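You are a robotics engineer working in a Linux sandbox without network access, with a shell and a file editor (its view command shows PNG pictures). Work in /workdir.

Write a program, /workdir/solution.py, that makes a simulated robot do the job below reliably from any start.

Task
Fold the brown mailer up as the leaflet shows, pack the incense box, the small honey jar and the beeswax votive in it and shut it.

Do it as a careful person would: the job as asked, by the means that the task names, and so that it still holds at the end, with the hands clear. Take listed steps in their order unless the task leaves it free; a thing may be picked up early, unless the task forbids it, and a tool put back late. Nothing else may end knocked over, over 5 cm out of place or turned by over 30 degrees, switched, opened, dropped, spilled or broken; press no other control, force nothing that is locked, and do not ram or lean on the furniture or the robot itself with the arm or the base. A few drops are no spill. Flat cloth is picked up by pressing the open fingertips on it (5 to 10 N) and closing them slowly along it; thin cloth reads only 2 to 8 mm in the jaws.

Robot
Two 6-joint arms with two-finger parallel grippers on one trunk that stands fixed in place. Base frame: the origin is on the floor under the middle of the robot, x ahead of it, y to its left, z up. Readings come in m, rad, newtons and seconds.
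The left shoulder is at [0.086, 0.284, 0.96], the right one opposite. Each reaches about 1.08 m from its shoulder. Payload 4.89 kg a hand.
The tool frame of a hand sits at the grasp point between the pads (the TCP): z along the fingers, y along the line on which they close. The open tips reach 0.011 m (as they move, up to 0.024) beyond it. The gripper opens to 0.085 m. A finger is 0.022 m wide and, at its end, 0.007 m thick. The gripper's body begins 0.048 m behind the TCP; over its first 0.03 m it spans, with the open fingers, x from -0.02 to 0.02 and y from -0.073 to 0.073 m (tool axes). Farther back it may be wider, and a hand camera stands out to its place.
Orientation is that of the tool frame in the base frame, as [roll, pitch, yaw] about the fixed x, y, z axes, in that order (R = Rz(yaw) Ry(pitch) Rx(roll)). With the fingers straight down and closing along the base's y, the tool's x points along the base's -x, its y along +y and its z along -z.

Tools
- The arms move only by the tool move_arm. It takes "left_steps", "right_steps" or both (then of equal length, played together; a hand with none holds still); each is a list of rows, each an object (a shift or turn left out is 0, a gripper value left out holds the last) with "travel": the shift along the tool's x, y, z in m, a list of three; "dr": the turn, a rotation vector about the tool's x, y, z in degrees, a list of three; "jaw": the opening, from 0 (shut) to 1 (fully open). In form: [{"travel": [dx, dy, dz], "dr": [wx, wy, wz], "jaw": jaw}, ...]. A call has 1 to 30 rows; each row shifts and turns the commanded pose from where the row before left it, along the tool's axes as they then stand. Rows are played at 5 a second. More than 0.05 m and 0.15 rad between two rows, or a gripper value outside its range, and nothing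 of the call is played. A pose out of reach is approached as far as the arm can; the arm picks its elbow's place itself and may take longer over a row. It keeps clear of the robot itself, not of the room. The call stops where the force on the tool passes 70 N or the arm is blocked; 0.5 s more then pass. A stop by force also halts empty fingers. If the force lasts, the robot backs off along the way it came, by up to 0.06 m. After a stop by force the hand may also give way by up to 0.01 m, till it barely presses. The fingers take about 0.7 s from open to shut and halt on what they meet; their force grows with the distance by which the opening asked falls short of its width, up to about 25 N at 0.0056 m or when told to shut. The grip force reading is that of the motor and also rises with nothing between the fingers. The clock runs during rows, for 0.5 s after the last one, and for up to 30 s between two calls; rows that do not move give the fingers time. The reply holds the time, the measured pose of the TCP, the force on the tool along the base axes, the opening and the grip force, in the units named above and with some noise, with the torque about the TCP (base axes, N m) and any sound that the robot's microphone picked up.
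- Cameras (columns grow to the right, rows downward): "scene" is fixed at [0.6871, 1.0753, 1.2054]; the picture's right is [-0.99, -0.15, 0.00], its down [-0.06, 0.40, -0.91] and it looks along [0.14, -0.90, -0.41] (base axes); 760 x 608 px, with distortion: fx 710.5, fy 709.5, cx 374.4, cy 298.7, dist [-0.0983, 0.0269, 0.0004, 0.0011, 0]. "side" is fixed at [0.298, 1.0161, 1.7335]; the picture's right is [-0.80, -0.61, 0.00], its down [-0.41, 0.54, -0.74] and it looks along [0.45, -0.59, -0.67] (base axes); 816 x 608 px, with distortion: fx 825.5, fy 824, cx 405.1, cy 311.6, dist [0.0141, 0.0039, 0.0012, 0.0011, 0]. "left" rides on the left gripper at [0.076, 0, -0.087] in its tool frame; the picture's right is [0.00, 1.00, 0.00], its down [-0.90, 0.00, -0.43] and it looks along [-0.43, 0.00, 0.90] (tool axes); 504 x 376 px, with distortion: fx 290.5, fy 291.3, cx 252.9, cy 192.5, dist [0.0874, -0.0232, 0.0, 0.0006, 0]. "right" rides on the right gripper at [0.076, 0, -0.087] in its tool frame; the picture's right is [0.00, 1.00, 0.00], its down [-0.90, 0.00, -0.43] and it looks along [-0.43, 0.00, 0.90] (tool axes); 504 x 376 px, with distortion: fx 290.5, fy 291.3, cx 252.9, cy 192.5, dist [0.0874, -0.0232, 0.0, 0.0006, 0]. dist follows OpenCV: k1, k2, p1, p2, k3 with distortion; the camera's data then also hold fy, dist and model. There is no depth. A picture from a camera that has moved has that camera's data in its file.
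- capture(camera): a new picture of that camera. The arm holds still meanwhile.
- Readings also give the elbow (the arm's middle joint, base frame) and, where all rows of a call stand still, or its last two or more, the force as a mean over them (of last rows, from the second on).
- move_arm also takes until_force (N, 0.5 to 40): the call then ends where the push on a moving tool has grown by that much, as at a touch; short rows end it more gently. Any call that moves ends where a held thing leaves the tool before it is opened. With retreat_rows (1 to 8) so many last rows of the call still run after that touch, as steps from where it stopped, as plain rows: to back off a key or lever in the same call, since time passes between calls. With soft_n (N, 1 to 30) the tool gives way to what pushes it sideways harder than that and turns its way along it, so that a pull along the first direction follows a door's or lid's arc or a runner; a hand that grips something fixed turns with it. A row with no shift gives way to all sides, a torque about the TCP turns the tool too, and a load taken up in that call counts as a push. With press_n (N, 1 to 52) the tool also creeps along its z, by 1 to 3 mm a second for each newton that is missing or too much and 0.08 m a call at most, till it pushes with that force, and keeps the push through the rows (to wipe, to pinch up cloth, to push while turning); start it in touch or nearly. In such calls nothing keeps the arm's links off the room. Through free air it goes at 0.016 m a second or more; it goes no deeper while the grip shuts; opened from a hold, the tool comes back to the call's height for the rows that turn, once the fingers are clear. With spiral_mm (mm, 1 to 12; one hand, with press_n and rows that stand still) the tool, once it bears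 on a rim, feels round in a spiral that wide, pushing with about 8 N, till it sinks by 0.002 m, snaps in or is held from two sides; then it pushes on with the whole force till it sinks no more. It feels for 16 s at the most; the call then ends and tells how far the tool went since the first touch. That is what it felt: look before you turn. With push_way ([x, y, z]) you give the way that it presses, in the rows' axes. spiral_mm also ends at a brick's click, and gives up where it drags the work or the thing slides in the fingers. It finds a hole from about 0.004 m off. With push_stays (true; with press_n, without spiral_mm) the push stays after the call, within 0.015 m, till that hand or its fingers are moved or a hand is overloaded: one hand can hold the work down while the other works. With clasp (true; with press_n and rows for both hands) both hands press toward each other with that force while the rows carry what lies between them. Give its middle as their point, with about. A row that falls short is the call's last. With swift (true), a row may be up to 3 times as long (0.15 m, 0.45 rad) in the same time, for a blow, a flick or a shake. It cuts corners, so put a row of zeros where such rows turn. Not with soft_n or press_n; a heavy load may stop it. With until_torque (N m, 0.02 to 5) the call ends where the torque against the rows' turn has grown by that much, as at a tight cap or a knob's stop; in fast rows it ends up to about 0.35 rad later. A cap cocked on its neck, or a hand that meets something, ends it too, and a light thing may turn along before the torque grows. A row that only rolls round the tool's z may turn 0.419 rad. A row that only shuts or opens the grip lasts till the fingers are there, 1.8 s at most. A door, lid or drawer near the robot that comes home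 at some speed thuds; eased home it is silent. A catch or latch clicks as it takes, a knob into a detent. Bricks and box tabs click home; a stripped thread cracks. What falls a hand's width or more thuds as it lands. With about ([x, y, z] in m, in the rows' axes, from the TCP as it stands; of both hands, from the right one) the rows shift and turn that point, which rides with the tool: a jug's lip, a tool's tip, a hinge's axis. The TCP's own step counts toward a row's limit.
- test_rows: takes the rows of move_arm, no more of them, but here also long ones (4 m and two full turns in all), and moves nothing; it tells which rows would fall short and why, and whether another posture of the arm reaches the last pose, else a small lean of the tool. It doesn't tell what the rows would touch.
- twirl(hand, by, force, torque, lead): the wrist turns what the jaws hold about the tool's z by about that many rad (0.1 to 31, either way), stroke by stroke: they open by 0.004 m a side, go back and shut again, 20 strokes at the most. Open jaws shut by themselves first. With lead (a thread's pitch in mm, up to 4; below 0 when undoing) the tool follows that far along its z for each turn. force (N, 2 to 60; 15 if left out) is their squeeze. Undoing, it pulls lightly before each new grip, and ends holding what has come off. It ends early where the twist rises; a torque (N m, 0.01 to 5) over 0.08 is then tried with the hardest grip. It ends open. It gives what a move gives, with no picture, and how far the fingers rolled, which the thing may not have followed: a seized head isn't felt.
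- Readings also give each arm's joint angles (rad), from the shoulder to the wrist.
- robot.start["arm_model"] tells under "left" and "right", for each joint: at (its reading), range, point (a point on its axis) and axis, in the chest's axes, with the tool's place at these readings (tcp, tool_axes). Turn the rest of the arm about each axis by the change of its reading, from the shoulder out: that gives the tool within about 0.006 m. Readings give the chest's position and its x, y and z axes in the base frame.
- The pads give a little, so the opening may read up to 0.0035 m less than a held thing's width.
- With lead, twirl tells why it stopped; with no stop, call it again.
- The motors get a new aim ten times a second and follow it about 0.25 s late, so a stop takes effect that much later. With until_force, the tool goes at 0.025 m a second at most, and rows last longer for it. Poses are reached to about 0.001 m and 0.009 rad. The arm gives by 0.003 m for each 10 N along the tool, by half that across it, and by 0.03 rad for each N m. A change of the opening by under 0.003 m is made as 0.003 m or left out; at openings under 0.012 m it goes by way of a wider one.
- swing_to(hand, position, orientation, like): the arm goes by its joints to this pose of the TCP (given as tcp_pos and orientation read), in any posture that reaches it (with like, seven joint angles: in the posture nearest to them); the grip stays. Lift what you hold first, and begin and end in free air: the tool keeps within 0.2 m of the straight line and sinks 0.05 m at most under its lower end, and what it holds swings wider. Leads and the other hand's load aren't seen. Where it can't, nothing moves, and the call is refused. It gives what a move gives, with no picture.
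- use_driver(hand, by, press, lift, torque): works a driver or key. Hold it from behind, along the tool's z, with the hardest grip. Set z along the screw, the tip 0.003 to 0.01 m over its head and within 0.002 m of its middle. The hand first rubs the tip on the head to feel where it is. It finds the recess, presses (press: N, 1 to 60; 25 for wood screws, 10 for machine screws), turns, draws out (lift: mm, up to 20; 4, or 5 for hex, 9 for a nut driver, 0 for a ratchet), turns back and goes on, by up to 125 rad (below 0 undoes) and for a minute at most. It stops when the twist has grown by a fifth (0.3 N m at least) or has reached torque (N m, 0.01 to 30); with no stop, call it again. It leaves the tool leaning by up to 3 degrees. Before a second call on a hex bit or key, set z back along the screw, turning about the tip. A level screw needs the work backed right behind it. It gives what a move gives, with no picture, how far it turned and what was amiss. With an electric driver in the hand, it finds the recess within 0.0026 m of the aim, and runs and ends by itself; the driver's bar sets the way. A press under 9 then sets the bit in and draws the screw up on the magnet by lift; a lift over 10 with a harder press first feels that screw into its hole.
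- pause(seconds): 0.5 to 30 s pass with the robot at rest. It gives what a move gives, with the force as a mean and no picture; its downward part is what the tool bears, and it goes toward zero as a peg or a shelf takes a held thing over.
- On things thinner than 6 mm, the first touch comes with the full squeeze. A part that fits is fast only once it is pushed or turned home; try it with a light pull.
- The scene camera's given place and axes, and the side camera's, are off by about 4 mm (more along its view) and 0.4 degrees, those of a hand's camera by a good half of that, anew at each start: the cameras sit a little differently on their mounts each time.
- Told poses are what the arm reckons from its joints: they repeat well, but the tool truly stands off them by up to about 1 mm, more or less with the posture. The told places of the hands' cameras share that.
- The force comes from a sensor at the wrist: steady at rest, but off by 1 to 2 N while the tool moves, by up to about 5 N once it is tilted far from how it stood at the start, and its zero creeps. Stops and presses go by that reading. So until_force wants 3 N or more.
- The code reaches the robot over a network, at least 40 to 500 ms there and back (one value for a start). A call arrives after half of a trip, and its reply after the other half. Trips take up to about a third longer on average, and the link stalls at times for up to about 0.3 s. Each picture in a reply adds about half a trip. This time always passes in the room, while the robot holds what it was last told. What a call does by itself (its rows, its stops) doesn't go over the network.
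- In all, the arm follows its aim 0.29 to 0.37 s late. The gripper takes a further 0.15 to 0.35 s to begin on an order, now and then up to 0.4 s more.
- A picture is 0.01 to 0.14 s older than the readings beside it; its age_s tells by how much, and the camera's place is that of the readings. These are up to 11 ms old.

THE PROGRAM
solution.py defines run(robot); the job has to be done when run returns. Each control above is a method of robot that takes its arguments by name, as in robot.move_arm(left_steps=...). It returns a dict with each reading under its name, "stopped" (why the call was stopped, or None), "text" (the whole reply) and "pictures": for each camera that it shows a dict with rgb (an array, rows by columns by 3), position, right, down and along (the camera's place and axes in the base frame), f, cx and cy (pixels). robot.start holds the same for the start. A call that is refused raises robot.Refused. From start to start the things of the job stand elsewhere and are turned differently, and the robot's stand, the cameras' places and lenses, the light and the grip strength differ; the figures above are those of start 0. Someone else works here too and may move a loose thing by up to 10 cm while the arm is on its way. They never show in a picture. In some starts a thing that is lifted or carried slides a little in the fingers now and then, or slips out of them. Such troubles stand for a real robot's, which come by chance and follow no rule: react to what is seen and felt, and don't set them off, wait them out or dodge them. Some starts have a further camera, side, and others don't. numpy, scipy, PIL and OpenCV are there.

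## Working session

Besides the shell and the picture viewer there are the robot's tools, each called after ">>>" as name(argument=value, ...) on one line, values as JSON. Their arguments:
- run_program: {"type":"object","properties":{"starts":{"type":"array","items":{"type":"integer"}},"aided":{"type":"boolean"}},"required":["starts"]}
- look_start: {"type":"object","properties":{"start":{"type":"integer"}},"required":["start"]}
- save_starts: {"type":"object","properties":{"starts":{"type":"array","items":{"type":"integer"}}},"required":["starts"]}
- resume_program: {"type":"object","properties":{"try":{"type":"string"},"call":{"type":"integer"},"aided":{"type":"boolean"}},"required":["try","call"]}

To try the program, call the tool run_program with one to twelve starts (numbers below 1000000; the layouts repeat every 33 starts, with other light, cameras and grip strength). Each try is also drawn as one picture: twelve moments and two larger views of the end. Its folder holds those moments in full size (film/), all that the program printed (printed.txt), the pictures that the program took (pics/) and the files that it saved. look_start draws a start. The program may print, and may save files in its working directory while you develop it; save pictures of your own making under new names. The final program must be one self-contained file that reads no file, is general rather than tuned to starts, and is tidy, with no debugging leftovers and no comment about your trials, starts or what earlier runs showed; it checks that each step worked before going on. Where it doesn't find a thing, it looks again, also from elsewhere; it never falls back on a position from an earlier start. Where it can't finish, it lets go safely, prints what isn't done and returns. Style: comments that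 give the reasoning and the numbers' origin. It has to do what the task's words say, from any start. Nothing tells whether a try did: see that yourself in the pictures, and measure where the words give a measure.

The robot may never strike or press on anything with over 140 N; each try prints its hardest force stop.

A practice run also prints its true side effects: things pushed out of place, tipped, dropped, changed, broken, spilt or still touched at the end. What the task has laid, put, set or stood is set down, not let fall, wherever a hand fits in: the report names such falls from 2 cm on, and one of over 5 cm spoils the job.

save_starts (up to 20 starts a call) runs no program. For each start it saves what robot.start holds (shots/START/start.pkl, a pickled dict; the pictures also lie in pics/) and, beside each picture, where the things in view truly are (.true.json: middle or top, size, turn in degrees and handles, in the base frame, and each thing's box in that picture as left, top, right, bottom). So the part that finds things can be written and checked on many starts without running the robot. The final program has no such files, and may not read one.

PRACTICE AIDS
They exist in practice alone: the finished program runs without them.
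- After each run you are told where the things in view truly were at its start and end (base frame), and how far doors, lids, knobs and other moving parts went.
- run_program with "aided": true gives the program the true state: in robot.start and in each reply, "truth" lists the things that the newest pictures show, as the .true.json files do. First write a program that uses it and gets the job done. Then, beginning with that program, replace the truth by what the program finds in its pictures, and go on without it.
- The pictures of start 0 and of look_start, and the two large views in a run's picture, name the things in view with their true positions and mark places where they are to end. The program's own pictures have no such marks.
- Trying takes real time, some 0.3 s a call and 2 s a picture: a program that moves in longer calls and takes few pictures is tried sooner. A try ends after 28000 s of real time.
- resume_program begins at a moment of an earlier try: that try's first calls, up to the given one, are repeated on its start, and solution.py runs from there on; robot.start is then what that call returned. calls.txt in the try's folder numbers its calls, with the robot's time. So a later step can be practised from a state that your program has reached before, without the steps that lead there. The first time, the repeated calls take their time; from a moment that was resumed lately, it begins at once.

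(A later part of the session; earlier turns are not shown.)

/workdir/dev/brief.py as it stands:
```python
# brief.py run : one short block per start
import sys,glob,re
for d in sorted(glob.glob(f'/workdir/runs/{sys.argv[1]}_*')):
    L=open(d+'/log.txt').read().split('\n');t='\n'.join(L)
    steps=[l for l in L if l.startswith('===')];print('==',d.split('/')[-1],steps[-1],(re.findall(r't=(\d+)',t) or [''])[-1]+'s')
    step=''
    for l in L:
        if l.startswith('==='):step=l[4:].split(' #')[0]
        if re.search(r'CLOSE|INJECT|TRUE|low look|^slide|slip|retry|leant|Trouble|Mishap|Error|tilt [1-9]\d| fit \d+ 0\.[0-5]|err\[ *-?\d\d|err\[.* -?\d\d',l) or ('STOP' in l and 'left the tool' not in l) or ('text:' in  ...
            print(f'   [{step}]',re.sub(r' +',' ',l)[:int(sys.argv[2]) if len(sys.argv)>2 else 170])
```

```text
truly, parts that move: brown mailer left front ear turns from 90 (shut) to 0 (open) degrees: -0 at the start, -78.5 to 152.4 on the way, 89.5 at the end; brown mailer front wall turns from 90 (shut) to 0 (open) degrees: -0 at the start, -0 to 163 on the way, 89.2 at the end; brown mailer right inner wall turns from 90 (shut) to 0 (open) degrees: 0 at the start, 0 to 109.6 on the way, 97.6 at the end; brown mailer right wall top turns from 90 (shut) to 0 (open) degrees: 0 at the start, 0 to 99.1 on the way, 81.6 at the end; brown mailer left outer wall turns from 90 (shut) to 0 (open) degrees: -0 at the start, -0.1 to 90.4 on the way, 89.6 at the end; brown mailer left wall top turns from 90 (shut) to 0 (open) degrees: 0 at the start, 0 to 91.5 on the way, 82.8 at the end; brown mailer right front ear turns from 90 (shut) to 0 (open) degrees: -0 at the start, -78.5 to 152.8 on the way, 89.5 at the end; brown mailer right outer wall turns from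 90 (shut) to 0 (open) degrees: -0 at the start, -0 to 90.3 on the way, 89.6 at the end

start 87: the program ran to its end; ended at 786 s after 348 calls; force stops 0; side effects: none; picture: runs/051_start87/film.png
truly, at the start (base frame, m): brown mailer middle [0.749, 0.18, 0.741], turned -120.0 degrees; incense box middle [0.89, -0.088, 0.753], turned 156.0 degrees; brown mailer inside top [0.753, 0.178, 0.743], turned -120.0 degrees; small honey jar middle [0.855, 0.482, 0.759], turned -172.0 degrees; beeswax votive middle [0.958, 0.389, 0.756], turned 40.0 degrees; brown mailer right inner wall middle [0.65, 0.005, 0.741], turned to 0.0 degrees (shut 90.0, open 0.0); brown mailer right wall top middle [0.666, 0.034, 0.741], turned to 0.0 degrees (shut 90.0, open 0.0); brown mailer right front ear middle [0.618, 0.113, 0.741], turned to -0.0 degrees (shut 90.0, open 0.0); brown mailer right outer wall middle [0.683, 0.063, 0.741], turned to -0.0 degrees (shut 90.0, open 0.0); brown mailer left front ear middle [0.739, 0.327, 0.741], turned to -0.0 degrees (shut 90.0, open 0.0); brown mailer right back ear middle [0.759, 0.032, 0.741], turned to 0.0 degrees (shut 90.0, open 0.0); brown mailer front wall middle [0.677, 0.221, 0.741], turned to -0.0 degrees (shut 90.0, open 0.0); brown mailer left outer wall middle [0.816, 0.296, 0.741], turned to -0.0 degrees (shut 90.0, open 0.0); brown mailer left wall top middle [0.832, 0.326, 0.741], turned to 0.0 degrees (shut 90.0, open 0.0); brown mailer left inner wall middle [0.849, 0.354, 0.741], turned to 0.0 degrees (shut 90.0, open 0.0); brown mailer right lid wing middle [0.836, -0.001, 0.741], turned to 0.0 degrees (shut 90.0, open 0.0)
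truly, at the end (base frame, m): brown mailer middle [0.699, 0.096, 0.741], turned -90.0 degrees; incense box middle [0.701, 0.038, 0.756], turned 179.0 degrees; brown mailer inside top [0.703, 0.096, 0.743], turned -90.0 degrees; small honey jar middle [0.688, 0.146, 0.762], turned 178.0 degrees; beeswax votive middle [0.718, 0.097, 0.76], turned 31.0 degrees; brown mailer right wall top middle [0.699, -0.004, 0.803], turned to 81.3 degrees (shut 90.0, open 0.0); brown mailer left wall top middle [0.699, 0.196, 0.803], turned to 81.8 degrees (shut 90.0, open 0.0); brown mailer right front ear middle [0.669, -0.004, 0.771], turned to 89.5 degrees (shut 90.0, open 0.0); brown mailer left front ear middle [0.669, 0.196, 0.771], turned to 89.5 degrees (shut 90.0, open 0.0); brown mailer right outer wall middle [0.699, -0.007, 0.772], turned to 89.6 degrees (shut 90.0, open 0.0); brown mailer right inner wall middle [0.699, 0.0, 0.774], turned to 98.0 degrees (shut 90.0, open 0.0); brown mailer right lid wing middle [0.7, 0.004, 0.778], turned to 89.0 degrees (shut 90.0, open 0.0); brown mailer left outer wall middle [0.699, 0.2, 0.772], turned to 89.6 degrees (shut 90.0, open 0.0); brown mailer left inner wall middle [0.699, 0.193, 0.774], turned to 97.4 degrees (shut 90.0, open 0.0); brown mailer left lid wing middle [0.7, 0.189, 0.778], turned to 89.0 degrees (shut 90.0, open 0.0); brown mailer right back ear middle [0.727, -0.004, 0.77], turned to 89.5 degrees (shut 90.0, open 0.0)
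truly, parts that move: brown mailer right inner wall turns from 90 (shut) to 0 (open) degrees: 0 at the start, 0 to 109.3 on the way, 98 at the end; brown mailer right wall top turns from 90 (shut) to 0 (open) degrees: 0 at the start, 0 to 99.1 on the way, 81.3 at the end; brown mailer right front ear turns from 90 (shut) to 0 (open) degrees: -0 at the start, -78.8 to 153 on the way, 89.5 at the end; brown mailer right outer wall turns from 90 (shut) to 0 (open) degrees: -0 at the start, -0 to 90.4 on the way, 89.6 at the end; brown mailer left front ear turns from 90 (shut) to 0 (open) degrees: -0 at the start, -78.8 to 154.9 on the way, 89.5 at the end; brown mailer right back ear turns from 90 (shut) to 0 (open) degrees: 0 at the start, -78.8 to 153.2 on the way, 89.5 at the end; brown mailer front wall turns from 90 (shut) to 0 (open) degrees: -0 at the start, -0 to 163 on the way, 89.2 at the end; brown mailer left outer wall turns from 90 (shut) to 0 (open) degrees: -0 at the start, -0.1 to 90.4 on the way, 89.6 at the end

start 88: the program ran to its end; ended at 722 s after 357 calls; force stops 0; side effects: none; picture: runs/051_start88/film.png
truly, at the start (base frame, m): brown mailer middle [0.737, 0.138, 0.741], turned -99.0 degrees; incense box middle [0.881, -0.24, 0.753], turned 138.0 degrees; brown mailer inside top [0.741, 0.138, 0.743], turned -99.0 degrees; small honey jar middle [0.808, 0.53, 0.759], turned -22.0 degrees; beeswax votive middle [0.895, 0.427, 0.756], turned -6.0 degrees; brown mailer left inner wall middle [0.767, 0.337, 0.741], turned to 0.0 degrees (shut 90.0, open 0.0); brown mailer left front ear middle [0.675, 0.272, 0.741], turned to -0.0 degrees (shut 90.0, open 0.0); brown mailer right inner wall middle [0.706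, -0.06, 0.741], turned to 0.0 degrees (shut 90.0, open 0.0); brown mailer right front ear middle [0.637, 0.029, 0.741], turned to -0.0 degrees (shut 90.0, open 0.0); brown mailer left wall top middle [0.762, 0.304, 0.741], turned to 0.0 degrees (shut 90.0, open 0.0); brown mailer right wall top middle [0.711, -0.028, 0.741], turned to 0.0 degrees (shut 90.0, open 0.0); brown mailer right outer wall middle [0.716, 0.006, 0.741], turned to -0.0 degrees (shut 90.0, open 0.0); brown mailer left outer wall middle [0.757, 0.271, 0.741], turned to -0.0 degrees (shut 90.0, open 0.0); brown mailer right back ear middle [0.799, 0.004, 0.741], turned to 0.0 degrees (shut 90.0, open 0.0); brown mailer front wall middle [0.655, 0.151, 0.741], turned to -0.0 degrees (shut 90.0, open 0.0); brown mailer left back ear middle [0.836, 0.247, 0.741], turned to 0.0 degrees (shut 90.0, open 0.0)
truly, at the end (base frame, m): brown mailer middle [0.696, 0.097, 0.741], turned -91.0 degrees; incense box middle [0.7, 0.039, 0.756], turned 179.0 degrees; brown mailer inside top [0.7, 0.096, 0.743], turned -91.0 degrees; small honey jar middle [0.684, 0.148, 0.762], turned -42.0 degrees; beeswax votive middle [0.715, 0.098, 0.76], turned -16.0 degrees; brown mailer right wall top middle [0.695, -0.004, 0.803], turned to 81.8 degrees (shut 90.0, open 0.0); brown mailer left wall top middle [0.697, 0.197, 0.803], turned to 81.4 degrees (shut 90.0, open 0.0); brown mailer left front ear middle [0.667, 0.197, 0.771], turned to 89.5 degrees (shut 90.0, open 0.0); brown mailer right outer wall middle [0.695, -0.007, 0.772], turned to 89.6 degrees (shut 90.0, open 0.0); brown mailer right lid wing middle [0.696, 0.004, 0.778], turned to 89.0 degrees (shut 90.0, open 0.0); brown mailer right inner wall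 middle [0.695, 0.0, 0.774], turned to 97.4 degrees (shut 90.0, open 0.0); brown mailer left outer wall middle [0.697, 0.2, 0.772], turned to 89.6 degrees (shut 90.0, open 0.0); brown mailer left inner wall middle [0.697, 0.193, 0.774], turned to 97.9 degrees (shut 90.0, open 0.0); brown mailer left lid wing middle [0.698, 0.189, 0.778], turned to 89.0 degrees (shut 90.0, open 0.0); brown mailer right back ear middle [0.724, -0.004, 0.77], turned to 89.5 degrees (shut 90.0, open 0.0); brown mailer left back ear middle [0.726, 0.196, 0.77], turned to 89.5 degrees (shut 90.0, open 0.0)
truly, parts that move: brown mailer left inner wall turns from 90 (shut) to 0 (open) degrees: 0 at the start, 0 to 110.5 on the way, 97.9 at the end; brown mailer left front ear turns from 90 (shut) to 0 (open) degrees: -0 at the start, -78.8 to 149.6 on the way, 89.5 at the end; brown mailer right inner wall turns from 90 (shut) to 0 (open) degrees: 0 at the start, 0 to 108.1 on the way, 97.4 at the end; brown mailer right front ear turns from 90 (shut) to 0 (open) degrees: -0 at the start, -78.8 to 152.3 on the way, 89.5 at the end; brown mailer left wall top turns from 90 (shut) to 0 (open) degrees: 0 at the start, 0 to 89.5 on the way, 81.4 at the end; brown mailer right wall top turns from 90 (shut) to 0 (open) degrees: 0 at the start, 0 to 99 on the way, 81.8 at the end; brown mailer right outer wall turns from 90 (shut) to 0 (open) degrees: -0 at the start, -0 to 90.4 on the way, 89.6 at the end; brown mailer left outer wall turns from 90 (shut) to 0 (open) degrees: -0 at the start, -0.1 to 90.3 on the way, 89.6 at the end

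start 90: the program ran to its end; ended at 865 s after 396 calls; force stops 1, the hardest at 70 N; side effects: none; picture: runs/051_start90/film.png
truly, at the start (base frame, m): brown mailer middle [0.793, 0.216, 0.741], turned -87.0 degrees; incense box middle [0.924, -0.079, 0.753], turned -105.0 degrees; brown mailer inside top [0.797, 0.216, 0.743], turned -87.0 degrees; small honey jar middle [0.88, 0.431, 0.759], turned 56.0 degrees; beeswax votive middle [0.693, 0.542, 0.756], turned -10.0 degrees; brown mailer left inner wall middle [0.783, 0.417, 0.741], turned to 0.0 degrees (shut 90.0, open 0.0); brown mailer right front ear middle [0.717, 0.089, 0.741], turned to -0.0 degrees (shut 90.0, open 0.0); brown mailer left front ear middle [0.705, 0.335, 0.741], turned to -0.0 degrees (shut 90.0, open 0.0); brown mailer left wall top middle [0.785, 0.383, 0.741], turned to 0.0 degrees (shut 90.0, open 0.0); brown mailer right inner wall middle [0.803, 0.015, 0.741], turned to 0.0 degrees (shut 90.0, open 0.0); brown mailer left outer wall middle [0.786, 0.35, 0.741], turned to -0.0 degrees (shut 90.0, open 0.0); brown mailer right wall top middle [0.801, 0.048, 0.741], turned to 0.0 degrees (shut 90.0, open 0.0); brown mailer right outer wall middle [0.799, 0.082, 0.741], turned to -0.0 degrees (shut 90.0, open 0.0); brown mailer front wall middle [0.71, 0.212, 0.741], turned to -0.0 degrees (shut 90.0, open 0.0); brown mailer left back ear middle [0.868, 0.343, 0.741], turned to 0.0 degrees (shut 90.0, open 0.0); brown mailer right back ear middle [0.88, 0.097, 0.741], turned to 0.0 degrees (shut 90.0, open 0.0)
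truly, at the end (base frame, m): brown mailer middle [0.699, 0.096, 0.741], turned -91.0 degrees; incense box middle [0.701, 0.038, 0.756], turned 180.0 degrees; brown mailer inside top [0.703, 0.096, 0.743], turned -91.0 degrees; small honey jar middle [0.689, 0.148, 0.762], turned 46.0 degrees; beeswax votive middle [0.718, 0.097, 0.76], turned -21.0 degrees; brown mailer right wall top middle [0.698, -0.004, 0.803], turned to 81.1 degrees (shut 90.0, open 0.0); brown mailer left wall top middle [0.699, 0.196, 0.803], turned to 82.2 degrees (shut 90.0, open 0.0); brown mailer right front ear middle [0.668, -0.004, 0.771], turned to 89.5 degrees (shut 90.0, open 0.0); brown mailer left front ear middle [0.67, 0.196, 0.771], turned to 89.5 degrees (shut 90.0, open 0.0); brown mailer right outer wall middle [0.698, -0.007, 0.772], turned to 89.6 degrees (shut 90.0, open 0.0); brown mailer right inner wall middle [0.698, 0.0, 0.774], turned to 98.1 degrees (shut 90.0, open 0.0); brown mailer right lid wing middle [0.699, 0.004, 0.778], turned to 89.1 degrees (shut 90.0, open 0.0); brown mailer left outer wall middle [0.699, 0.2, 0.772], turned to 89.6 degrees (shut 90.0, open 0.0); brown mailer left inner wall middle [0.699, 0.192, 0.773], turned to 97.1 degrees (shut 90.0, open 0.0); brown mailer left lid wing middle [0.701, 0.188, 0.778], turned to 89.0 degrees (shut 90.0, open 0.0); brown mailer right back ear middle [0.726, -0.004, 0.77], turned to 89.5 degrees (shut 90.0, open 0.0)
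truly, parts that move: brown mailer left inner wall turns from 90 (shut) to 0 (open) degrees: 0 at the start, 0 to 109.9 on the way, 97.1 at the end; brown mailer right front ear turns from 90 (shut) to 0 (open) degrees: -0 at the start, -78.8 to 151.7 on the way, 89.5 at the end; brown mailer left front ear turns from 90 (shut) to 0 (open) degrees: -0 at the start, -78.8 to 152.8 on the way, 89.5 at the end; brown mailer left wall top turns from 90 (shut) to 0 (open) degrees: 0 at the start, 0 to 95.6 on the way, 82.2 at the end; brown mailer right inner wall turns from 90 (shut) to 0 (open) degrees: 0 at the start, 0 to 106.7 on the way, 98.1 at the end; brown mailer left outer wall turns from 90 (shut) to 0 (open) degrees: -0 at the start, -0.1 to 90.4 on the way, 89.6 at the end; brown mailer right wall top turns from 90 (shut) to 0 (open) degrees: 0 at the start, 0 to 99.1 on the way, 81.1 at the end; brown mailer right outer wall turns from 90 (shut) to 0 (open) degrees: -0 at the start, -0.1 to 90.3 on the way, 89.6 at the end

start 91: the program ran to its end; ended at 833 s after 359 calls; force stops 0; side effects: none; picture: runs/051_start91/film.png
truly, at the start (base frame, m): brown mailer middle [0.765, 0.251, 0.741], turned -107.0 degrees; incense box middle [0.907, -0.084, 0.753], turned -4.0 degrees; brown mailer inside top [0.769, 0.25, 0.743], turned -107.0 degrees; small honey jar middle [0.992, 0.58, 0.759], turned 75.0 degrees; beeswax votive middle [0.92, 0.402, 0.756], turned -57.0 degrees; brown mailer left front ear middle [0.723, 0.393, 0.741], turned to -0.0 degrees (shut 90.0, open 0.0); brown mailer right inner wall middle [0.706, 0.059, 0.741], turned to 0.0 degrees (shut 90.0, open 0.0); brown mailer left inner wall middle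 [0.824, 0.443, 0.741], turned to 0.0 degrees (shut 90.0, open 0.0); brown mailer left wall top middle [0.814, 0.412, 0.741], turned to 0.0 degrees (shut 90.0, open 0.0); brown mailer right wall top middle [0.716, 0.091, 0.741], turned to 0.0 degrees (shut 90.0, open 0.0); brown mailer left outer wall middle [0.804, 0.379, 0.741], turned to -0.0 degrees (shut 90.0, open 0.0); brown mailer front wall middle [0.686, 0.275, 0.741], turned to -0.0 degrees (shut 90.0, open 0.0); brown mailer right front ear middle [0.651, 0.157, 0.741], turned to -0.0 degrees (shut 90.0, open 0.0); brown mailer right outer wall middle [0.726, 0.123, 0.741], turned to -0.0 degrees (shut 90.0, open 0.0); brown mailer right back ear middle [0.807, 0.11, 0.741], turned to 0.0 degrees (shut 90.0, open 0.0); brown mailer left back ear middle [0.879, 0.345, 0.741], turned to 0.0 degrees (shut 90.0, open 0.0)
truly, at the end (base frame, m): brown mailer middle [0.693, 0.097, 0.741], turned -90.0 degrees; incense box middle [0.696, 0.039, 0.756], turned -2.0 degrees; brown mailer inside top [0.697, 0.097, 0.743], turned -90.0 degrees; small honey jar middle [0.682, 0.147, 0.762], turned 56.0 degrees; beeswax votive middle [0.713, 0.099, 0.76], turned -66.0 degrees; brown mailer right wall top middle [0.693, -0.003, 0.803], turned to 80.9 degrees (shut 90.0, open 0.0); brown mailer left wall top middle [0.694, 0.198, 0.803], turned to 81.1 degrees (shut 90.0, open 0.0); brown mailer right front ear middle [0.663, -0.002, 0.771], turned to 89.5 degrees (shut 90.0, open 0.0); brown mailer left front ear middle [0.664, 0.198, 0.771], turned to 89.5 degrees (shut 90.0, open 0.0); brown mailer right outer wall middle [0.693, -0.006, 0.772], turned to 89.6 degrees (shut 90.0, open 0.0); brown mailer left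 outer wall middle [0.694, 0.201, 0.772], turned to 89.6 degrees (shut 90.0, open 0.0); brown mailer right inner wall middle [0.693, 0.001, 0.774], turned to 98.4 degrees (shut 90.0, open 0.0); brown mailer right lid wing middle [0.694, 0.005, 0.778], turned to 89.0 degrees (shut 90.0, open 0.0); brown mailer left inner wall middle [0.694, 0.194, 0.774], turned to 98.2 degrees (shut 90.0, open 0.0); brown mailer left lid wing middle [0.695, 0.19, 0.778], turned to 89.0 degrees (shut 90.0, open 0.0); brown mailer right back ear middle [0.721, -0.003, 0.77], turned to 89.5 degrees (shut 90.0, open 0.0)
truly, parts that move: brown mailer left front ear turns from 90 (shut) to 0 (open) degrees: -0 at the start, -78 to 155.2 on the way, 89.5 at the end; brown mailer right inner wall turns from 90 (shut) to 0 (open) degrees: 0 at the start, 0 to 105.6 on the way, 98.4 at the end; brown mailer left inner wall turns from 90 (shut) to 0 (open) degrees: 0 at the start, 0 to 109.9 on the way, 98.2 at the end; brown mailer left wall top turns from 90 (shut) to 0 (open) degrees: 0 at the start, 0 to 97.3 on the way, 81.1 at the end; brown mailer right wall top turns from 90 (shut) to 0 (open) degrees: 0 at the start, 0 to 99.1 on the way, 80.9 at the end; brown mailer left outer wall turns from 90 (shut) to 0 (open) degrees: -0 at the start, -0.1 to 90.3 on the way, 89.6 at the end; brown mailer front wall turns from 90 (shut) to 0 (open) degrees: -0 at the start, -0 to 162.8 on the way, 89.3 at the end; brown mailer right front ear turns from 90 (shut) to 0 (open) degrees: -0 at the start, -78 to 156 on the way, 89.5 at the end

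start 92: the program ran to its end; ended at 735 s after 348 calls; force stops 0; side effects: none; picture: runs/051_start92/film.png
truly, at the start (base frame, m): brown mailer middle [0.769, 0.119, 0.741], turned -82.0 degrees; incense box middle [0.815, -0.222, 0.753], turned 121.0 degrees; brown mailer inside top [0.773, 0.119, 0.743], turned -82.0 degrees; small honey jar middle [0.672, 0.429, 0.759], turned -15.0 degrees; beeswax votive middle [0.901, 0.37, 0.756], turned -37.0 degrees; brown mailer left front ear middle [0.672, 0.229, 0.741], turned to -0.0 degrees (shut 90.0, open 0.0); brown mailer left inner wall middle [0.742, 0.318, 0.741], turned to 0.0 degrees (shut 90.0, open 0.0); brown mailer left wall top middle [0.747, 0.285, 0.741], turned to 0.0 degrees (shut 90.0, open 0.0); brown mailer left outer wall middle [0.751, 0.251, 0.741], turned to -0.0 degrees (shut 90.0, open 0.0); brown mailer right front ear middle [0.705, -0.014, 0.741], turned to -0.0 degrees (shut 90.0, open 0.0); brown mailer front wall middle [0.687, 0.107, 0.741], turned to -0.0 degrees (shut 90.0, open 0.0); brown mailer left back ear middle [0.834, 0.251, 0.741], turned to 0.0 degrees (shut 90.0, open 0.0); brown mailer right inner wall middle [0.796, -0.081, 0.741], turned to 0.0 degrees (shut 90.0, open 0.0); brown mailer right wall top middle [0.792, -0.048, 0.741], turned to 0.0 degrees (shut 90.0, open 0.0); brown mailer right outer wall middle [0.787, -0.014, 0.741], turned to -0.0 degrees (shut 90.0, open 0.0); brown mailer back wall middle [0.852, 0.13, 0.741], turned to -0.0 degrees (shut 90.0, open 0.0)
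truly, at the end (base frame, m): brown mailer middle [0.694, 0.099, 0.741], turned -90.0 degrees; incense box middle [0.695, 0.04, 0.756], turned 179.0 degrees; brown mailer inside top [0.698, 0.099, 0.743], turned -90.0 degrees; small honey jar middle [0.683, 0.147, 0.762], turned -26.0 degrees; beeswax votive middle [0.713, 0.099, 0.76], turned -47.0 degrees; brown mailer right wall top middle [0.693, -0.001, 0.803], turned to 80.3 degrees (shut 90.0, open 0.0); brown mailer left wall top middle [0.694, 0.199, 0.803], turned to 81.2 degrees (shut 90.0, open 0.0); brown mailer right front ear middle [0.663, -0.001, 0.771], turned to 89.5 degrees (shut 90.0, open 0.0); brown mailer left front ear middle [0.665, 0.199, 0.771], turned to 89.5 degrees (shut 90.0, open 0.0); brown mailer right outer wall middle [0.693, -0.004, 0.772], turned to 89.6 degrees (shut 90.0, open 0.0); brown mailer left outer wall middle [0.694, 0.203, 0.772], turned to 89.6 degrees (shut 90.0, open 0.0); brown mailer right inner wall middle [0.693, 0.003, 0.774], turned to 98.9 degrees (shut 90.0, open 0.0); brown mailer right lid wing middle [0.694, 0.007, 0.778], turned to 89.0 degrees (shut 90.0, open 0.0); brown mailer left inner wall middle [0.694, 0.195, 0.774], turned to 98.0 degrees (shut 90.0, open 0.0); brown mailer left lid wing middle [0.696, 0.191, 0.778], turned to 89.0 degrees (shut 90.0, open 0.0); brown mailer right back ear middle [0.722, -0.001, 0.77], turned to 89.5 degrees (shut 90.0, open 0.0)
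truly, parts that move: brown mailer left front ear turns from 90 (shut) to 0 (open) degrees: -0 at the start, -78.6 to 155.8 on the way, 89.5 at the end; brown mailer left inner wall turns from 90 (shut) to 0 (open) degrees: 0 at the start, 0 to 110.2 on the way, 98 at the end; brown mailer left wall top turns from 90 (shut) to 0 (open) degrees: 0 at the start, 0 to 95 on the way, 81.2 at the end; brown mailer left outer wall turns from 90 (shut) to 0 (open) degrees: -0 at the start, -0.1 to 90.3 on the way, 89.6 at the end; brown mailer right front ear turns from 90 (shut) to 0 (open) degrees: -0 at the start, -78.6 to 152.5 on the way, 89.5 at the end; brown mailer front wall turns from 90 (shut) to 0 (open) degrees: -0 at the start, -0 to 163.1 on the way, 89.2 at the end; brown mailer left back ear turns from 90 (shut) to 0 (open) degrees: 0 at the start, -78.8 to 154 on the way, 89.5 at the end; brown mailer right inner wall turns from 90 (shut) to 0 (open) degrees: 0 at the start, 0 to 106.4 on the way, 98.9 at the end

start 94: the program ran to its end; ended at 930 s after 366 calls; force stops 0; side effects: none; picture: runs/051_start94/film.png
truly, at the start (base frame, m): brown mailer middle [0.787, 0.137, 0.741], turned -88.0 degrees; incense box middle [0.989, -0.18, 0.753], turned 166.0 degrees; brown mailer inside top [0.791, 0.138, 0.743], turned -88.0 degrees; small honey jar middle [0.848, 0.467, 0.759], turned -32.0 degrees; beeswax votive middle [0.92, 0.359, 0.756], turned -38.0 degrees; brown mailer right front ear middle [0.709, 0.012, 0.741], turned to -0.0 degrees (shut 90.0, open 0.0); brown mailer right inner wall middle [0.793, -0.064, 0.741], turned to 0.0 degrees (shut 90.0, open 0.0); brown mailer right wall top middle [0.792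, -0.03, 0.741], turned to 0.0 degrees (shut 90.0, open 0.0); brown mailer right outer wall middle [0.791, 0.003, 0.741], turned to -0.0 degrees (shut 90.0, open 0.0); brown mailer front wall middle [0.704, 0.135, 0.741], turned to -0.0 degrees (shut 90.0, open 0.0); brown mailer left front ear middle [0.701, 0.258, 0.741], turned to -0.0 degrees (shut 90.0, open 0.0); brown mailer right back ear middle [0.872, 0.017, 0.741], turned to 0.0 degrees (shut 90.0, open 0.0); brown mailer left inner wall middle [0.781, 0.338, 0.741], turned to 0.0 degrees (shut 90.0, open 0.0); brown mailer left wall top middle [0.782, 0.305, 0.741], turned to 0.0 degrees (shut 90.0, open 0.0); brown mailer left outer wall middle [0.783, 0.271, 0.741], turned to -0.0 degrees (shut 90.0, open 0.0); brown mailer back wall middle [0.87, 0.14, 0.741], turned to -0.0 degrees (shut 90.0, open 0.0)
truly, at the end (base frame, m): brown mailer middle [0.7, 0.098, 0.741], turned -89.0 degrees; incense box middle [0.704, 0.039, 0.756], turned -179.0 degrees; brown mailer inside top [0.704, 0.098, 0.743], turned -89.0 degrees; small honey jar middle [0.687, 0.147, 0.762], turned -36.0 degrees; beeswax votive middle [0.72, 0.099, 0.76], turned -46.0 degrees; brown mailer right wall top middle [0.702, -0.002, 0.803], turned to 82.2 degrees (shut 90.0, open 0.0); brown mailer left wall top middle [0.699, 0.198, 0.803], turned to 82.7 degrees (shut 90.0, open 0.0); brown mailer right front ear middle [0.673, -0.003, 0.771], turned to 89.5 degrees (shut 90.0, open 0.0); brown mailer left front ear middle [0.669, 0.198, 0.771], turned to 89.5 degrees (shut 90.0, open 0.0); brown mailer right outer wall middle [0.702, -0.006, 0.772], turned to 89.6 degrees (shut 90.0, open 0.0); brown mailer left outer wall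 middle [0.699, 0.201, 0.772], turned to 89.6 degrees (shut 90.0, open 0.0); brown mailer right lid wing middle [0.703, 0.006, 0.778], turned to 89.0 degrees (shut 90.0, open 0.0); brown mailer right inner wall middle [0.702, 0.002, 0.773], turned to 97.1 degrees (shut 90.0, open 0.0); brown mailer left inner wall middle [0.699, 0.194, 0.773], turned to 96.5 degrees (shut 90.0, open 0.0); brown mailer left lid wing middle [0.7, 0.19, 0.778], turned to 89.3 degrees (shut 90.0, open 0.0); brown mailer left back ear middle [0.727, 0.199, 0.77], turned to 89.5 degrees (shut 90.0, open 0.0)
truly, parts that move: brown mailer right front ear turns from 90 (shut) to 0 (open) degrees: -0 at the start, -78.6 to 154.5 on the way, 89.5 at the end; brown mailer right inner wall turns from 90 (shut) to 0 (open) degrees: 0 at the start, 0 to 109.3 on the way, 97.1 at the end; brown mailer right wall top turns from 90 (shut) to 0 (open) degrees: 0 at the start, 0 to 98.6 on the way, 82.2 at the end; brown mailer right outer wall turns from 90 (shut) to 0 (open) degrees: -0 at the start, -0 to 90.4 on the way, 89.6 at the end; brown mailer front wall turns from 90 (shut) to 0 (open) degrees: -0 at the start, -0 to 162.9 on the way, 89.3 at the end; brown mailer left front ear turns from 90 (shut) to 0 (open) degrees: -0 at the start, -78.6 to 154.7 on the way, 89.5 at the end; brown mailer right back ear turns from 90 (shut) to 0 (open) degrees: 0 at the start, -78.8 to 158.2 on the way, 89.5 at the end; brown mailer left inner wall turns from 90 (shut) to 0 (open) degrees: 0 at the start, 0 to 109.1 on the way, 96.5 at the end

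start 96: the program ran to its end; ended at 858 s after 348 calls; force stops 0; side effects: none; picture: runs/051_start96/film.png
truly, at the start (base frame, m): brown mailer middle [0.71, 0.189, 0.741], turned -98.0 degrees; incense box middle [0.801, -0.047, 0.753], turned 103.0 degrees; brown mailer inside top [0.714, 0.188, 0.743], turned -98.0 degrees; small honey jar middle [0.83, 0.468, 0.759], turned 76.0 degrees; beeswax votive middle [0.916, 0.475, 0.756], turned -43.0 degrees; brown mailer left front ear middle [0.645, 0.322, 0.741], turned to -0.0 degrees (shut 90.0, open 0.0); brown mailer right inner wall middle [0.684, -0.01, 0.741], turned to 0.0 degrees (shut 90.0, open 0.0); brown mailer left inner wall middle [0.736, 0.388, 0.741], turned to 0.0 degrees (shut 90.0, open 0.0); brown mailer left wall top middle [0.732, 0.355, 0.741], turned to 0.0 degrees (shut 90.0, open 0.0); brown mailer right wall top middle [0.688, 0.023, 0.741], turned to 0.0 degrees (shut 90.0, open 0.0); brown mailer right front ear middle [0.613, 0.078, 0.741], turned to -0.0 degrees (shut 90.0, open 0.0); brown mailer left outer wall middle [0.727, 0.322, 0.741], turned to -0.0 degrees (shut 90.0, open 0.0); brown mailer right outer wall middle [0.692, 0.056, 0.741], turned to -0.0 degrees (shut 90.0, open 0.0); brown mailer front wall middle [0.628, 0.2, 0.741], turned to -0.0 degrees (shut 90.0, open 0.0); brown mailer right back ear middle [0.775, 0.056, 0.741], turned to 0.0 degrees (shut 90.0, open 0.0); brown mailer left back ear middle [0.807, 0.3, 0.741], turned to 0.0 degrees (shut 90.0, open 0.0)
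truly, at the end (base frame, m): brown mailer middle [0.694, 0.098, 0.741], turned -92.0 degrees; incense box middle [0.699, 0.038, 0.756], turned -3.0 degrees; brown mailer inside top [0.698, 0.097, 0.743], turned -92.0 degrees; small honey jar middle [0.682, 0.148, 0.762], turned 65.0 degrees; beeswax votive middle [0.713, 0.097, 0.76], turned -54.0 degrees; brown mailer right wall top middle [0.691, -0.003, 0.803], turned to 82.6 degrees (shut 90.0, open 0.0); brown mailer left wall top middle [0.697, 0.198, 0.803], turned to 84.2 degrees (shut 90.0, open 0.0); brown mailer right front ear middle [0.662, -0.002, 0.771], turned to 89.5 degrees (shut 90.0, open 0.0); brown mailer left front ear middle [0.667, 0.198, 0.771], turned to 89.5 degrees (shut 90.0, open 0.0); brown mailer right outer wall middle [0.691, -0.006, 0.772], turned to 89.6 degrees (shut 90.0, open 0.0); brown mailer right inner wall middle [0.691, 0.001, 0.773], turned to 96.7 degrees (shut 90.0, open 0.0); brown mailer right lid wing middle [0.693, 0.005, 0.778], turned to 89.5 degrees (shut 90.0, open 0.0); brown mailer left outer wall middle [0.697, 0.201, 0.772], turned to 89.6 degrees (shut 90.0, open 0.0); brown mailer left lid wing middle [0.698, 0.19, 0.778], turned to 89.0 degrees (shut 90.0, open 0.0); brown mailer left inner wall middle [0.697, 0.194, 0.773], turned to 95.1 degrees (shut 90.0, open 0.0); brown mailer right back ear middle [0.72, -0.003, 0.77], turned to 89.5 degrees (shut 90.0, open 0.0)
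truly, parts that move: brown mailer left front ear turns from 90 (shut) to 0 (open) degrees: -0 at the start, -78.6 to 156.4 on the way, 89.5 at the end; brown mailer right inner wall turns from 90 (shut) to 0 (open) degrees: 0 at the start, 0 to 109.4 on the way, 96.7 at the end; brown mailer left inner wall turns from 90 (shut) to 0 (open) degrees: 0 at the start, 0 to 108.8 on the way, 95.1 at the end; brown mailer left wall top turns from 90 (shut) to 0 (open) degrees: 0 at the start, 0 to 98.1 on the way, 84.2 at the end; brown mailer right wall top turns from 90 (shut) to 0 (open) degrees: 0 at the start, 0 to 99.1 on the way, 82.6 at the end; brown mailer right front ear turns from 90 (shut) to 0 (open) degrees: -0 at the start, -78.6 to 156.5 on the way, 89.5 at the end; brown mailer left outer wall turns from 90 (shut) to 0 (open) degrees: -0 at the start, -0.1 to 90.4 on the way, 89.6 at the end; brown mailer right outer wall turns from 90 (shut) to 0 (open) degrees: -0 at the start, -0 to 90.2 on the way, 89.6 at the end

start 98: the program ran to its end; ended at 893 s after 355 calls; force stops 0; side effects: none; picture: runs/051_start98/film.png
truly, at the start (base frame, m): brown mailer middle [0.79, 0.19, 0.741], turned -90.0 degrees; incense box middle [0.918, -0.047, 0.753], turned -60.0 degrees; brown mailer inside top [0.794, 0.19, 0.743], turned -90.0 degrees; small honey jar middle [0.952, 0.426, 0.759], turned 144.0 degrees; beeswax votive middle [0.8, 0.494, 0.756], turned 73.0 degrees; brown mailer right inner wall middle [0.789, -0.011, 0.741], turned to 0.0 degrees (shut 90.0, open 0.0); brown mailer right front ear middle [0.707, 0.068, 0.741], turned to -0.0 degrees (shut 90.0, open 0.0); brown mailer right wall top middle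 [0.789, 0.023, 0.741], turned to 0.0 degrees (shut 90.0, open 0.0); brown mailer left front ear middle [0.709, 0.314, 0.741], turned to -0.0 degrees (shut 90.0, open 0.0); brown mailer right outer wall middle [0.789, 0.056, 0.741], turned to -0.0 degrees (shut 90.0, open 0.0); brown mailer front wall middle [0.707, 0.191, 0.741], turned to -0.0 degrees (shut 90.0, open 0.0); brown mailer left wall top middle [0.791, 0.358, 0.741], turned to 0.0 degrees (shut 90.0, open 0.0); brown mailer left inner wall middle [0.791, 0.392, 0.741], turned to 0.0 degrees (shut 90.0, open 0.0); brown mailer left outer wall middle [0.791, 0.324, 0.741], turned to -0.0 degrees (shut 90.0, open 0.0); brown mailer right back ear middle [0.871, 0.067, 0.741], turned to 0.0 degrees (shut 90.0, open 0.0)
truly, at the end (base frame, m): brown mailer middle [0.708, 0.098, 0.741], turned -90.0 degrees; incense box middle [0.711, 0.04, 0.756], turned -1.0 degrees; brown mailer inside top [0.712, 0.098, 0.743], turned -90.0 degrees; small honey jar middle [0.697, 0.147, 0.762], turned 134.0 degrees; beeswax votive middle [0.726, 0.099, 0.76], turned 49.0 degrees; brown mailer right wall top middle [0.708, -0.002, 0.803], turned to 80.6 degrees (shut 90.0, open 0.0); brown mailer left wall top middle [0.709, 0.199, 0.803], turned to 81.8 degrees (shut 90.0, open 0.0); brown mailer right front ear middle [0.678, -0.002, 0.771], turned to 89.5 degrees (shut 90.0, open 0.0); brown mailer left front ear middle [0.679, 0.199, 0.771], turned to 89.5 degrees (shut 90.0, open 0.0); brown mailer right outer wall middle [0.708, -0.005, 0.772], turned to 89.6 degrees (shut 90.0, open 0.0); brown mailer left outer wall middle [0.709, 0.202, 0.772], turned to 89.6 degrees (shut 90.0, open 0.0); brown mailer right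 inner wall middle [0.708, 0.002, 0.774], turned to 98.7 degrees (shut 90.0, open 0.0); brown mailer right lid wing middle [0.709, 0.006, 0.778], turned to 89.0 degrees (shut 90.0, open 0.0); brown mailer left inner wall middle [0.709, 0.195, 0.774], turned to 97.4 degrees (shut 90.0, open 0.0); brown mailer left lid wing middle [0.71, 0.191, 0.778], turned to 89.4 degrees (shut 90.0, open 0.0); brown mailer right back ear middle [0.737, -0.002, 0.77], turned to 89.5 degrees (shut 90.0, open 0.0)
truly, parts that move: brown mailer right inner wall turns from 90 (shut) to 0 (open) degrees: 0 at the start, 0 to 108.6 on the way, 98.7 at the end; brown mailer right front ear turns from 90 (shut) to 0 (open) degrees: -0 at the start, -78.8 to 153.2 on the way, 89.5 at the end; brown mailer right wall top turns from 90 (shut) to 0 (open) degrees: 0 at the start, 0 to 99 on the way, 80.6 at the end; brown mailer left front ear turns from 90 (shut) to 0 (open) degrees: -0 at the start, -78.8 to 152.9 on the way, 89.5 at the end; brown mailer right outer wall turns from 90 (shut) to 0 (open) degrees: -0 at the start, -0.1 to 90.3 on the way, 89.6 at the end; brown mailer front wall turns from 90 (shut) to 0 (open) degrees: -0 at the start, -0 to 163.2 on the way, 89.3 at the end; brown mailer left wall top turns from 90 (shut) to 0 (open) degrees: 0 at the start, 0 to 97.5 on the way, 81.8 at the end; brown mailer left inner wall turns from 90 (shut) to 0 (open) degrees: 0 at the start, 0 to 109.2 on the way, 97.4 at the end
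```

```bash
cd /workdir; python3 dev/brief.py 051 200
```

```text
== 051_start66 === END 830s
   [lay]  fit 471 0.49
   [lay]  fit 519 0.54
   [pack] refound incense box 0.84 #238 t=557 inc err[0.6 0.1] tilt 0 inc in[26. 5. 16.] yaw 89 tilt 0 hon err[2.5 5.2] tilt 0 vot err[3.6 5.8] tilt 0
   [pack] refound votive 0.50 #262 t=618 hon err[2.5 5.2] tilt 0 vot err[0.8 0.6] tilt 0 vot in[ 0. 19. 20.] yaw -101 tilt 0
   [pack] refound honey jar 0.50 #278 t=661 hon err[0.3 1. ] tilt 0 hon in[-52. -12. 22.] yaw 32 tilt 0
   [shut] low look 87.28257859743306 #344 t=830 
== 051_start81 === END 764s
   [lay]  fit 506 0.57
   [lay]  fit 506 0.57
   [pack] refound incense box 0.96 #247 t=514 inc err[ 1.1 -0.1] tilt 0 inc in[25. 3. 16.] yaw 90 tilt 0 hon err[0.1 5.2] tilt 0 vot err[1.9 5.4] tilt 0
   [pack] refound votive 0.59 #271 t=572 hon err[0.1 5.2] tilt 0 vot err[ 1.3 -0.6] tilt 0 vot in[ 0. 18. 20.] yaw 135 tilt 0
   [pack] refound honey jar 0.64 #287 t=610 hon err[ 0.5 -1.2] tilt 0 hon in[-49. -12. 22.] yaw 57 tilt 0
   [shut] low look 87.56352180651271 #352 t=764 
== 051_start84 === END 747s
   [pack] refound incense box 0.96 #254 t=507 inc err[0.5 0.8] tilt 0 inc in[25. 4. 16.] yaw -90 tilt 0 vot err[4.9 2. ] tilt 0
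   [pack] refound votive 0.60 #278 t=560 vot err[ 0.2 -0.3] tilt 0 vot in[ 0. 18. 20.] yaw -138 tilt 0
   [pack] refound honey jar 0.58 #294 t=597 hon err[-0.4 -0.3] tilt 0 hon in[-50. -10. 22.] yaw 65 tilt 0
   [shut] low look 87.3580846030571 #359 t=747 
== 051_start87 === END 781s
   [pack] refound incense box 0.95 #243 t=526 inc err[-0.8 0.8] tilt 0 inc in[26. 3. 16.] yaw -90 tilt 0 hon err[-2.8 -3.7] tilt 0
   [pack] refound votive 0.63 #267 t=583 hon err[-2.8 -3.7] tilt 0 vot err[-0.2 0.5] tilt 0 vot in[ 0. 19. 20.] yaw 121 tilt 0
   [pack] refound honey jar 0.57 #283 t=621 hon err[-0.3 0.6] tilt 0 hon in[-50. -11. 22.] yaw -92 tilt 0
   [shut] low look 86.9777490419615 #347 t=781 
== 051_start88 === END 718s
   [pack] slip #227 t=444 inc err[ 68.1 -37.6] tilt 0 hon err[-4.2 -0.3] tilt 0
   [pack] retry after: stopped in row 13 (right hand): the held thing left the tool; the commanded pose is now the measured one #229 t=447 
   [pack] refound incense box 0.79 #250 t=488 inc err[0.1 1.7] tilt 0 inc in[23. 4. 16.] yaw -90 tilt 0 hon err[-4.2 -0.3] tilt 0
   [pack] refound votive 0.55 #274 t=540 hon err[-4.2 -0.3] tilt 0 vot err[-0.3 0.7] tilt 0 vot in[-2. 19. 20.] yaw 75 tilt 0
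   [pack] refound honey jar 0.47 #290 t=574 hon err[-0.6 2.1] tilt 0 hon in[-51. -11. 22.] yaw 48 tilt 0
   [shut] low look 86.69990461305213 #356 t=718 
== 051_start90 === END 860s
   [lay]  fit 589 0.56
   [lay]  fit 593 0.56
   [lay]  STOP: 85.4 stopped in row 5 (right hand): the force on the tool passed its limit at 70 N (the readings are from after the stop) ['until', 'attempt', 'swivel', 'drag']
   [lay] retry after: stopped in row 5 (right hand): the force on the tool passed its limit at 70 N (the readings are from after the stop); the commanded pose is now the measured one #49 t=85 box off(-4,-4,10)
   [pack] refound incense box 0.96 #270 t=573 inc err[0. 1.7] tilt 0 inc in[24. 2. 16.] yaw -90 tilt 0 hon err[-4.6 2.1] tilt 0 vot err[-3.3 3.4] tilt 0
   [pack] retry after: the votive didn't come between the fingers #286 t=611 
   [pack] refound votive 0.61 #315 t=665 hon err[-4.6 2.1] tilt 0 vot err[0.4 1.3] tilt 0 vot in[-1. 19. 20.] yaw 69 tilt 0
   [pack] refound honey jar 0.56 #331 t=702 hon err[-0.5 2.3] tilt 0 hon in[-53. -9. 22.] yaw 137 tilt 0
   [shut] low look 86.72725634386799 #395 t=860 
== 051_start91 === END 827s
   [lay]  fit 617 0.58
   [lay]  fit 617 0.58
   [pack] refound incense box 0.98 #253 t=560 inc err[-0.2 1.3] tilt 0 inc in[25. 4. 16.] yaw 90 tilt 0
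   [pack] refound votive 0.62 #277 t=621 vot err[-0.7 0.4] tilt 0 vot in[-3. 20. 20.] yaw 25 tilt 0
   [pack] refound honey jar 0.63 #293 t=661 hon err[-0.3 1.9] tilt 0 hon in[-50. -12. 22.] yaw 146 tilt 0
   [shut] low look 87.07764410515918 #358 t=827 
== 051_start92 === END 730s
   [pack] refound incense box 0.97 #242 t=487 inc err[-1.3 -0.6] tilt 0 inc in[25. 3. 16.] yaw -90 tilt 0
   [pack] refound votive 0.61 #266 t=542 vot err[-0.7 -0.9] tilt 0 vot in[ 0. 19. 20.] yaw 44 tilt 0
   [pack] refound honey jar 0.38 #282 t=576 hon err[-0.2 -1.1] tilt 0 hon in[-49. -11. 22.] yaw 65 tilt 0
   [shut] low look 86.9170743119918 #347 t=730 
== 051_start94 === END 924s
   [side2] retry: incense box moved #187 t=464 
   [pack] refound incense box 0.92 #260 t=636 inc err[0.5 0.2] tilt 0 inc in[25. 2. 16.] yaw -90 tilt 0
   [pack] refound votive 0.61 #284 t=700 vot err[0.6 0.5] tilt 0 vot in[ 0. 20. 20.] yaw 43 tilt 0
   [pack] refound honey jar 0.69 #300 t=742 hon err[0.2 0.1] tilt 0 hon in[-49. -12. 22.] yaw 53 tilt 0
   [shut] low look 86.0975063443374 #365 t=924 
== 051_start96 === END 852s
   [lay]  fit 463 0.46
   [lay]  fit 465 0.46
   [pack] refound incense box 0.86 #242 t=576 inc err[-0.8 0.3] tilt 0 inc in[26. 6. 16.] yaw 90 tilt 0
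   [pack] refound votive 0.62 #266 t=638 vot err[-1.4 -0.3] tilt 0 vot in[-0. 19. 20.] yaw 37 tilt 0
   [pack] refound honey jar 0.63 #282 t=679 hon err[-0.1 1.9] tilt 0 hon in[-50. -14. 22.] yaw 156 tilt 0
   [shut] low look 86.87024189058498 #347 t=852 
== 051_start98 === END 887s
   [pack] refound incense box 0.84 #249 t=608 inc err[1.2 0.4] tilt 0 inc in[25. 4. 16.] yaw 90 tilt 0 hon err[5.6 0.6] tilt 0 vot err[6.5 1.1] tilt 0
   [pack] refound votive 0.52 #273 t=671 hon err[5.6 0.6] tilt 0 vot err[ 2.3 -0.4] tilt 0 vot in[-1. 17. 20.] yaw 139 tilt 0
   [pack] refound honey jar 0.60 #289 t=712 hon err[-0.1 0.7] tilt 0 hon in[-49. -10. 22.] yaw -135 tilt 0
   [shut] low look 87.55760763326849 #354 t=887 
```

```bash
cd /workdir && cat dev/last4.py; sed -n 1,32p runs/051_start90/log.txt | cut -c1-260; grep -l "passed its limit" runs/04*/log.txt runs/05*/log.txt
```

```text
import cv2,glob,numpy as np,sys
d=sorted(glob.glob('/workdir/runs/'+sys.argv[1]+'*'))[-1]
fs=sorted(glob.glob(d+'/pics/*.png'))[-4:]
ims=[cv2.resize(cv2.imread(f),(760,570)) for f in fs]
while len(ims)<4: ims.append(ims[0]*0)
cv2.imwrite('/workdir/tmp/a.png',np.vstack([np.hstack(ims[:2]),np.hstack(ims[2:])]));print([f[-14:] for f in fs])
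=== find #0
found 0.87 #8 t=10 (788,218,-87) err(-5.1,1.7,-0.3) z=743.1 edge=593 [0. 0. 0. 0. 0. 0.] [0. 0. 0. 0. 0. 0.] hon err[-4.6  2.1] tilt 0 vot err[-3.3  3.4] tilt 0
=== clear #8
park incense box Grasp(hand='right', toward=np.float64(-104.87214090069989), lean=10, width=42.0, gap=70.0) at [ 918.  -195.   743.1] #8 t=10 box off(5,-2,0) tilt 0 
close look at incense box 0.52 #12 t=21 box off(5,-2,0) tilt 0  inc err[-2.1  1. ] tilt 0
gripped incense box #15 t=28 box off(5,-2,0) tilt 0  | r F[-1 -1  0] e[-1  0  0] g41.6/11N
set incense box -0.1 #18 t=35 box off(5,-2,0) tilt 0  | r F[0 0 0] e[0 0 0] g41.6/12N
=== lay #20
pressed #25 t=47 box off(5,-2,0) tilt 0  | l F[-1  2 13] e[2 0 7] g0.0/15N
   fit 589 0.56
   fit 593 0.56
look #31 t=56 (715,114,-85) err(0.6,4.9,-0.1) 
calibrated 0.85 #39 t=69 (714,110,-85) err(-0.2,1.3,0.1) z=739.8 edge=593 [-0.5  0.5  5.1 -0.2  0.1 -0.2] [-2.   0.2 -4.7 -0.  -0.2 -0.3]
look #43 t=75 (714,110,-85) err(-0.1,1.4,0.1) 
pressed #48 t=84  | l F[-2  0 15] e[1 0 8] g0.0/15N | r F[-2  0 14] e[1 0 7] g0.0/15N
   STOP: 85.4 stopped in row 5 (right hand): the force on the tool passed its limit at 70 N (the readings are from after the stop) ['until', 'attempt', 'swivel', 'drag']
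retry after: stopped in row 5 (right hand): the force on the tool passed its limit at 70 N (the readings are from after the stop); the commanded pose is now the measured one #49 t=85 box off(-4,-4,10) tilt 0 
look #55 t=92 (710,107,-75) err(-0.2,1.0,-0.2) 
again #55 t=92 
pressed #59 t=100  | l F[-1  0 15] e[ 1 -1  7] g0.0/15N | r F[ 0  0 14] e[2 0 6] g0.0/15N
look #65 t=109 (708,73,-21) err(0.5,1.1,-0.3) 
again #65 t=109 
pressed #69 t=117  | l F[-1  0 12] e[ 1 -1  6] g0.0/15N | r F[-1 -3 14] e[ 2 -1  7] g0.0/15N
look #75 t=126 (722,70,19) err(0.2,1.1,0.3) 
again #75 t=126 
pressed #78 t=133  | l F[-4  0 12] e[0 0 6] g0.0/14N | r F[-3 -2 13] e[1 0 6] g0.0/15N
look #84 t=142 (741,86,69) err(-0.2,1.5,-0.3) 
again #84 t=142 
pressed #89 t=151  | l F[-2  0 14] e[ 2 -1  7] g0.0/15N | r F[ 1  0 13] e[2 0 7] g0.0/15N
look #95 t=160 (786,99,91) err(-0.1,1.6,-0.0) 
again #95 t=160 
pressed #99 t=168  | l F[-1  0 13] e[ 1 -1  7] g0.0/15N | r F[-2  1 13] e[2 1 8] g0.0/15N
runs/043_start27/log.txt
runs/051_start90/log.txt
```

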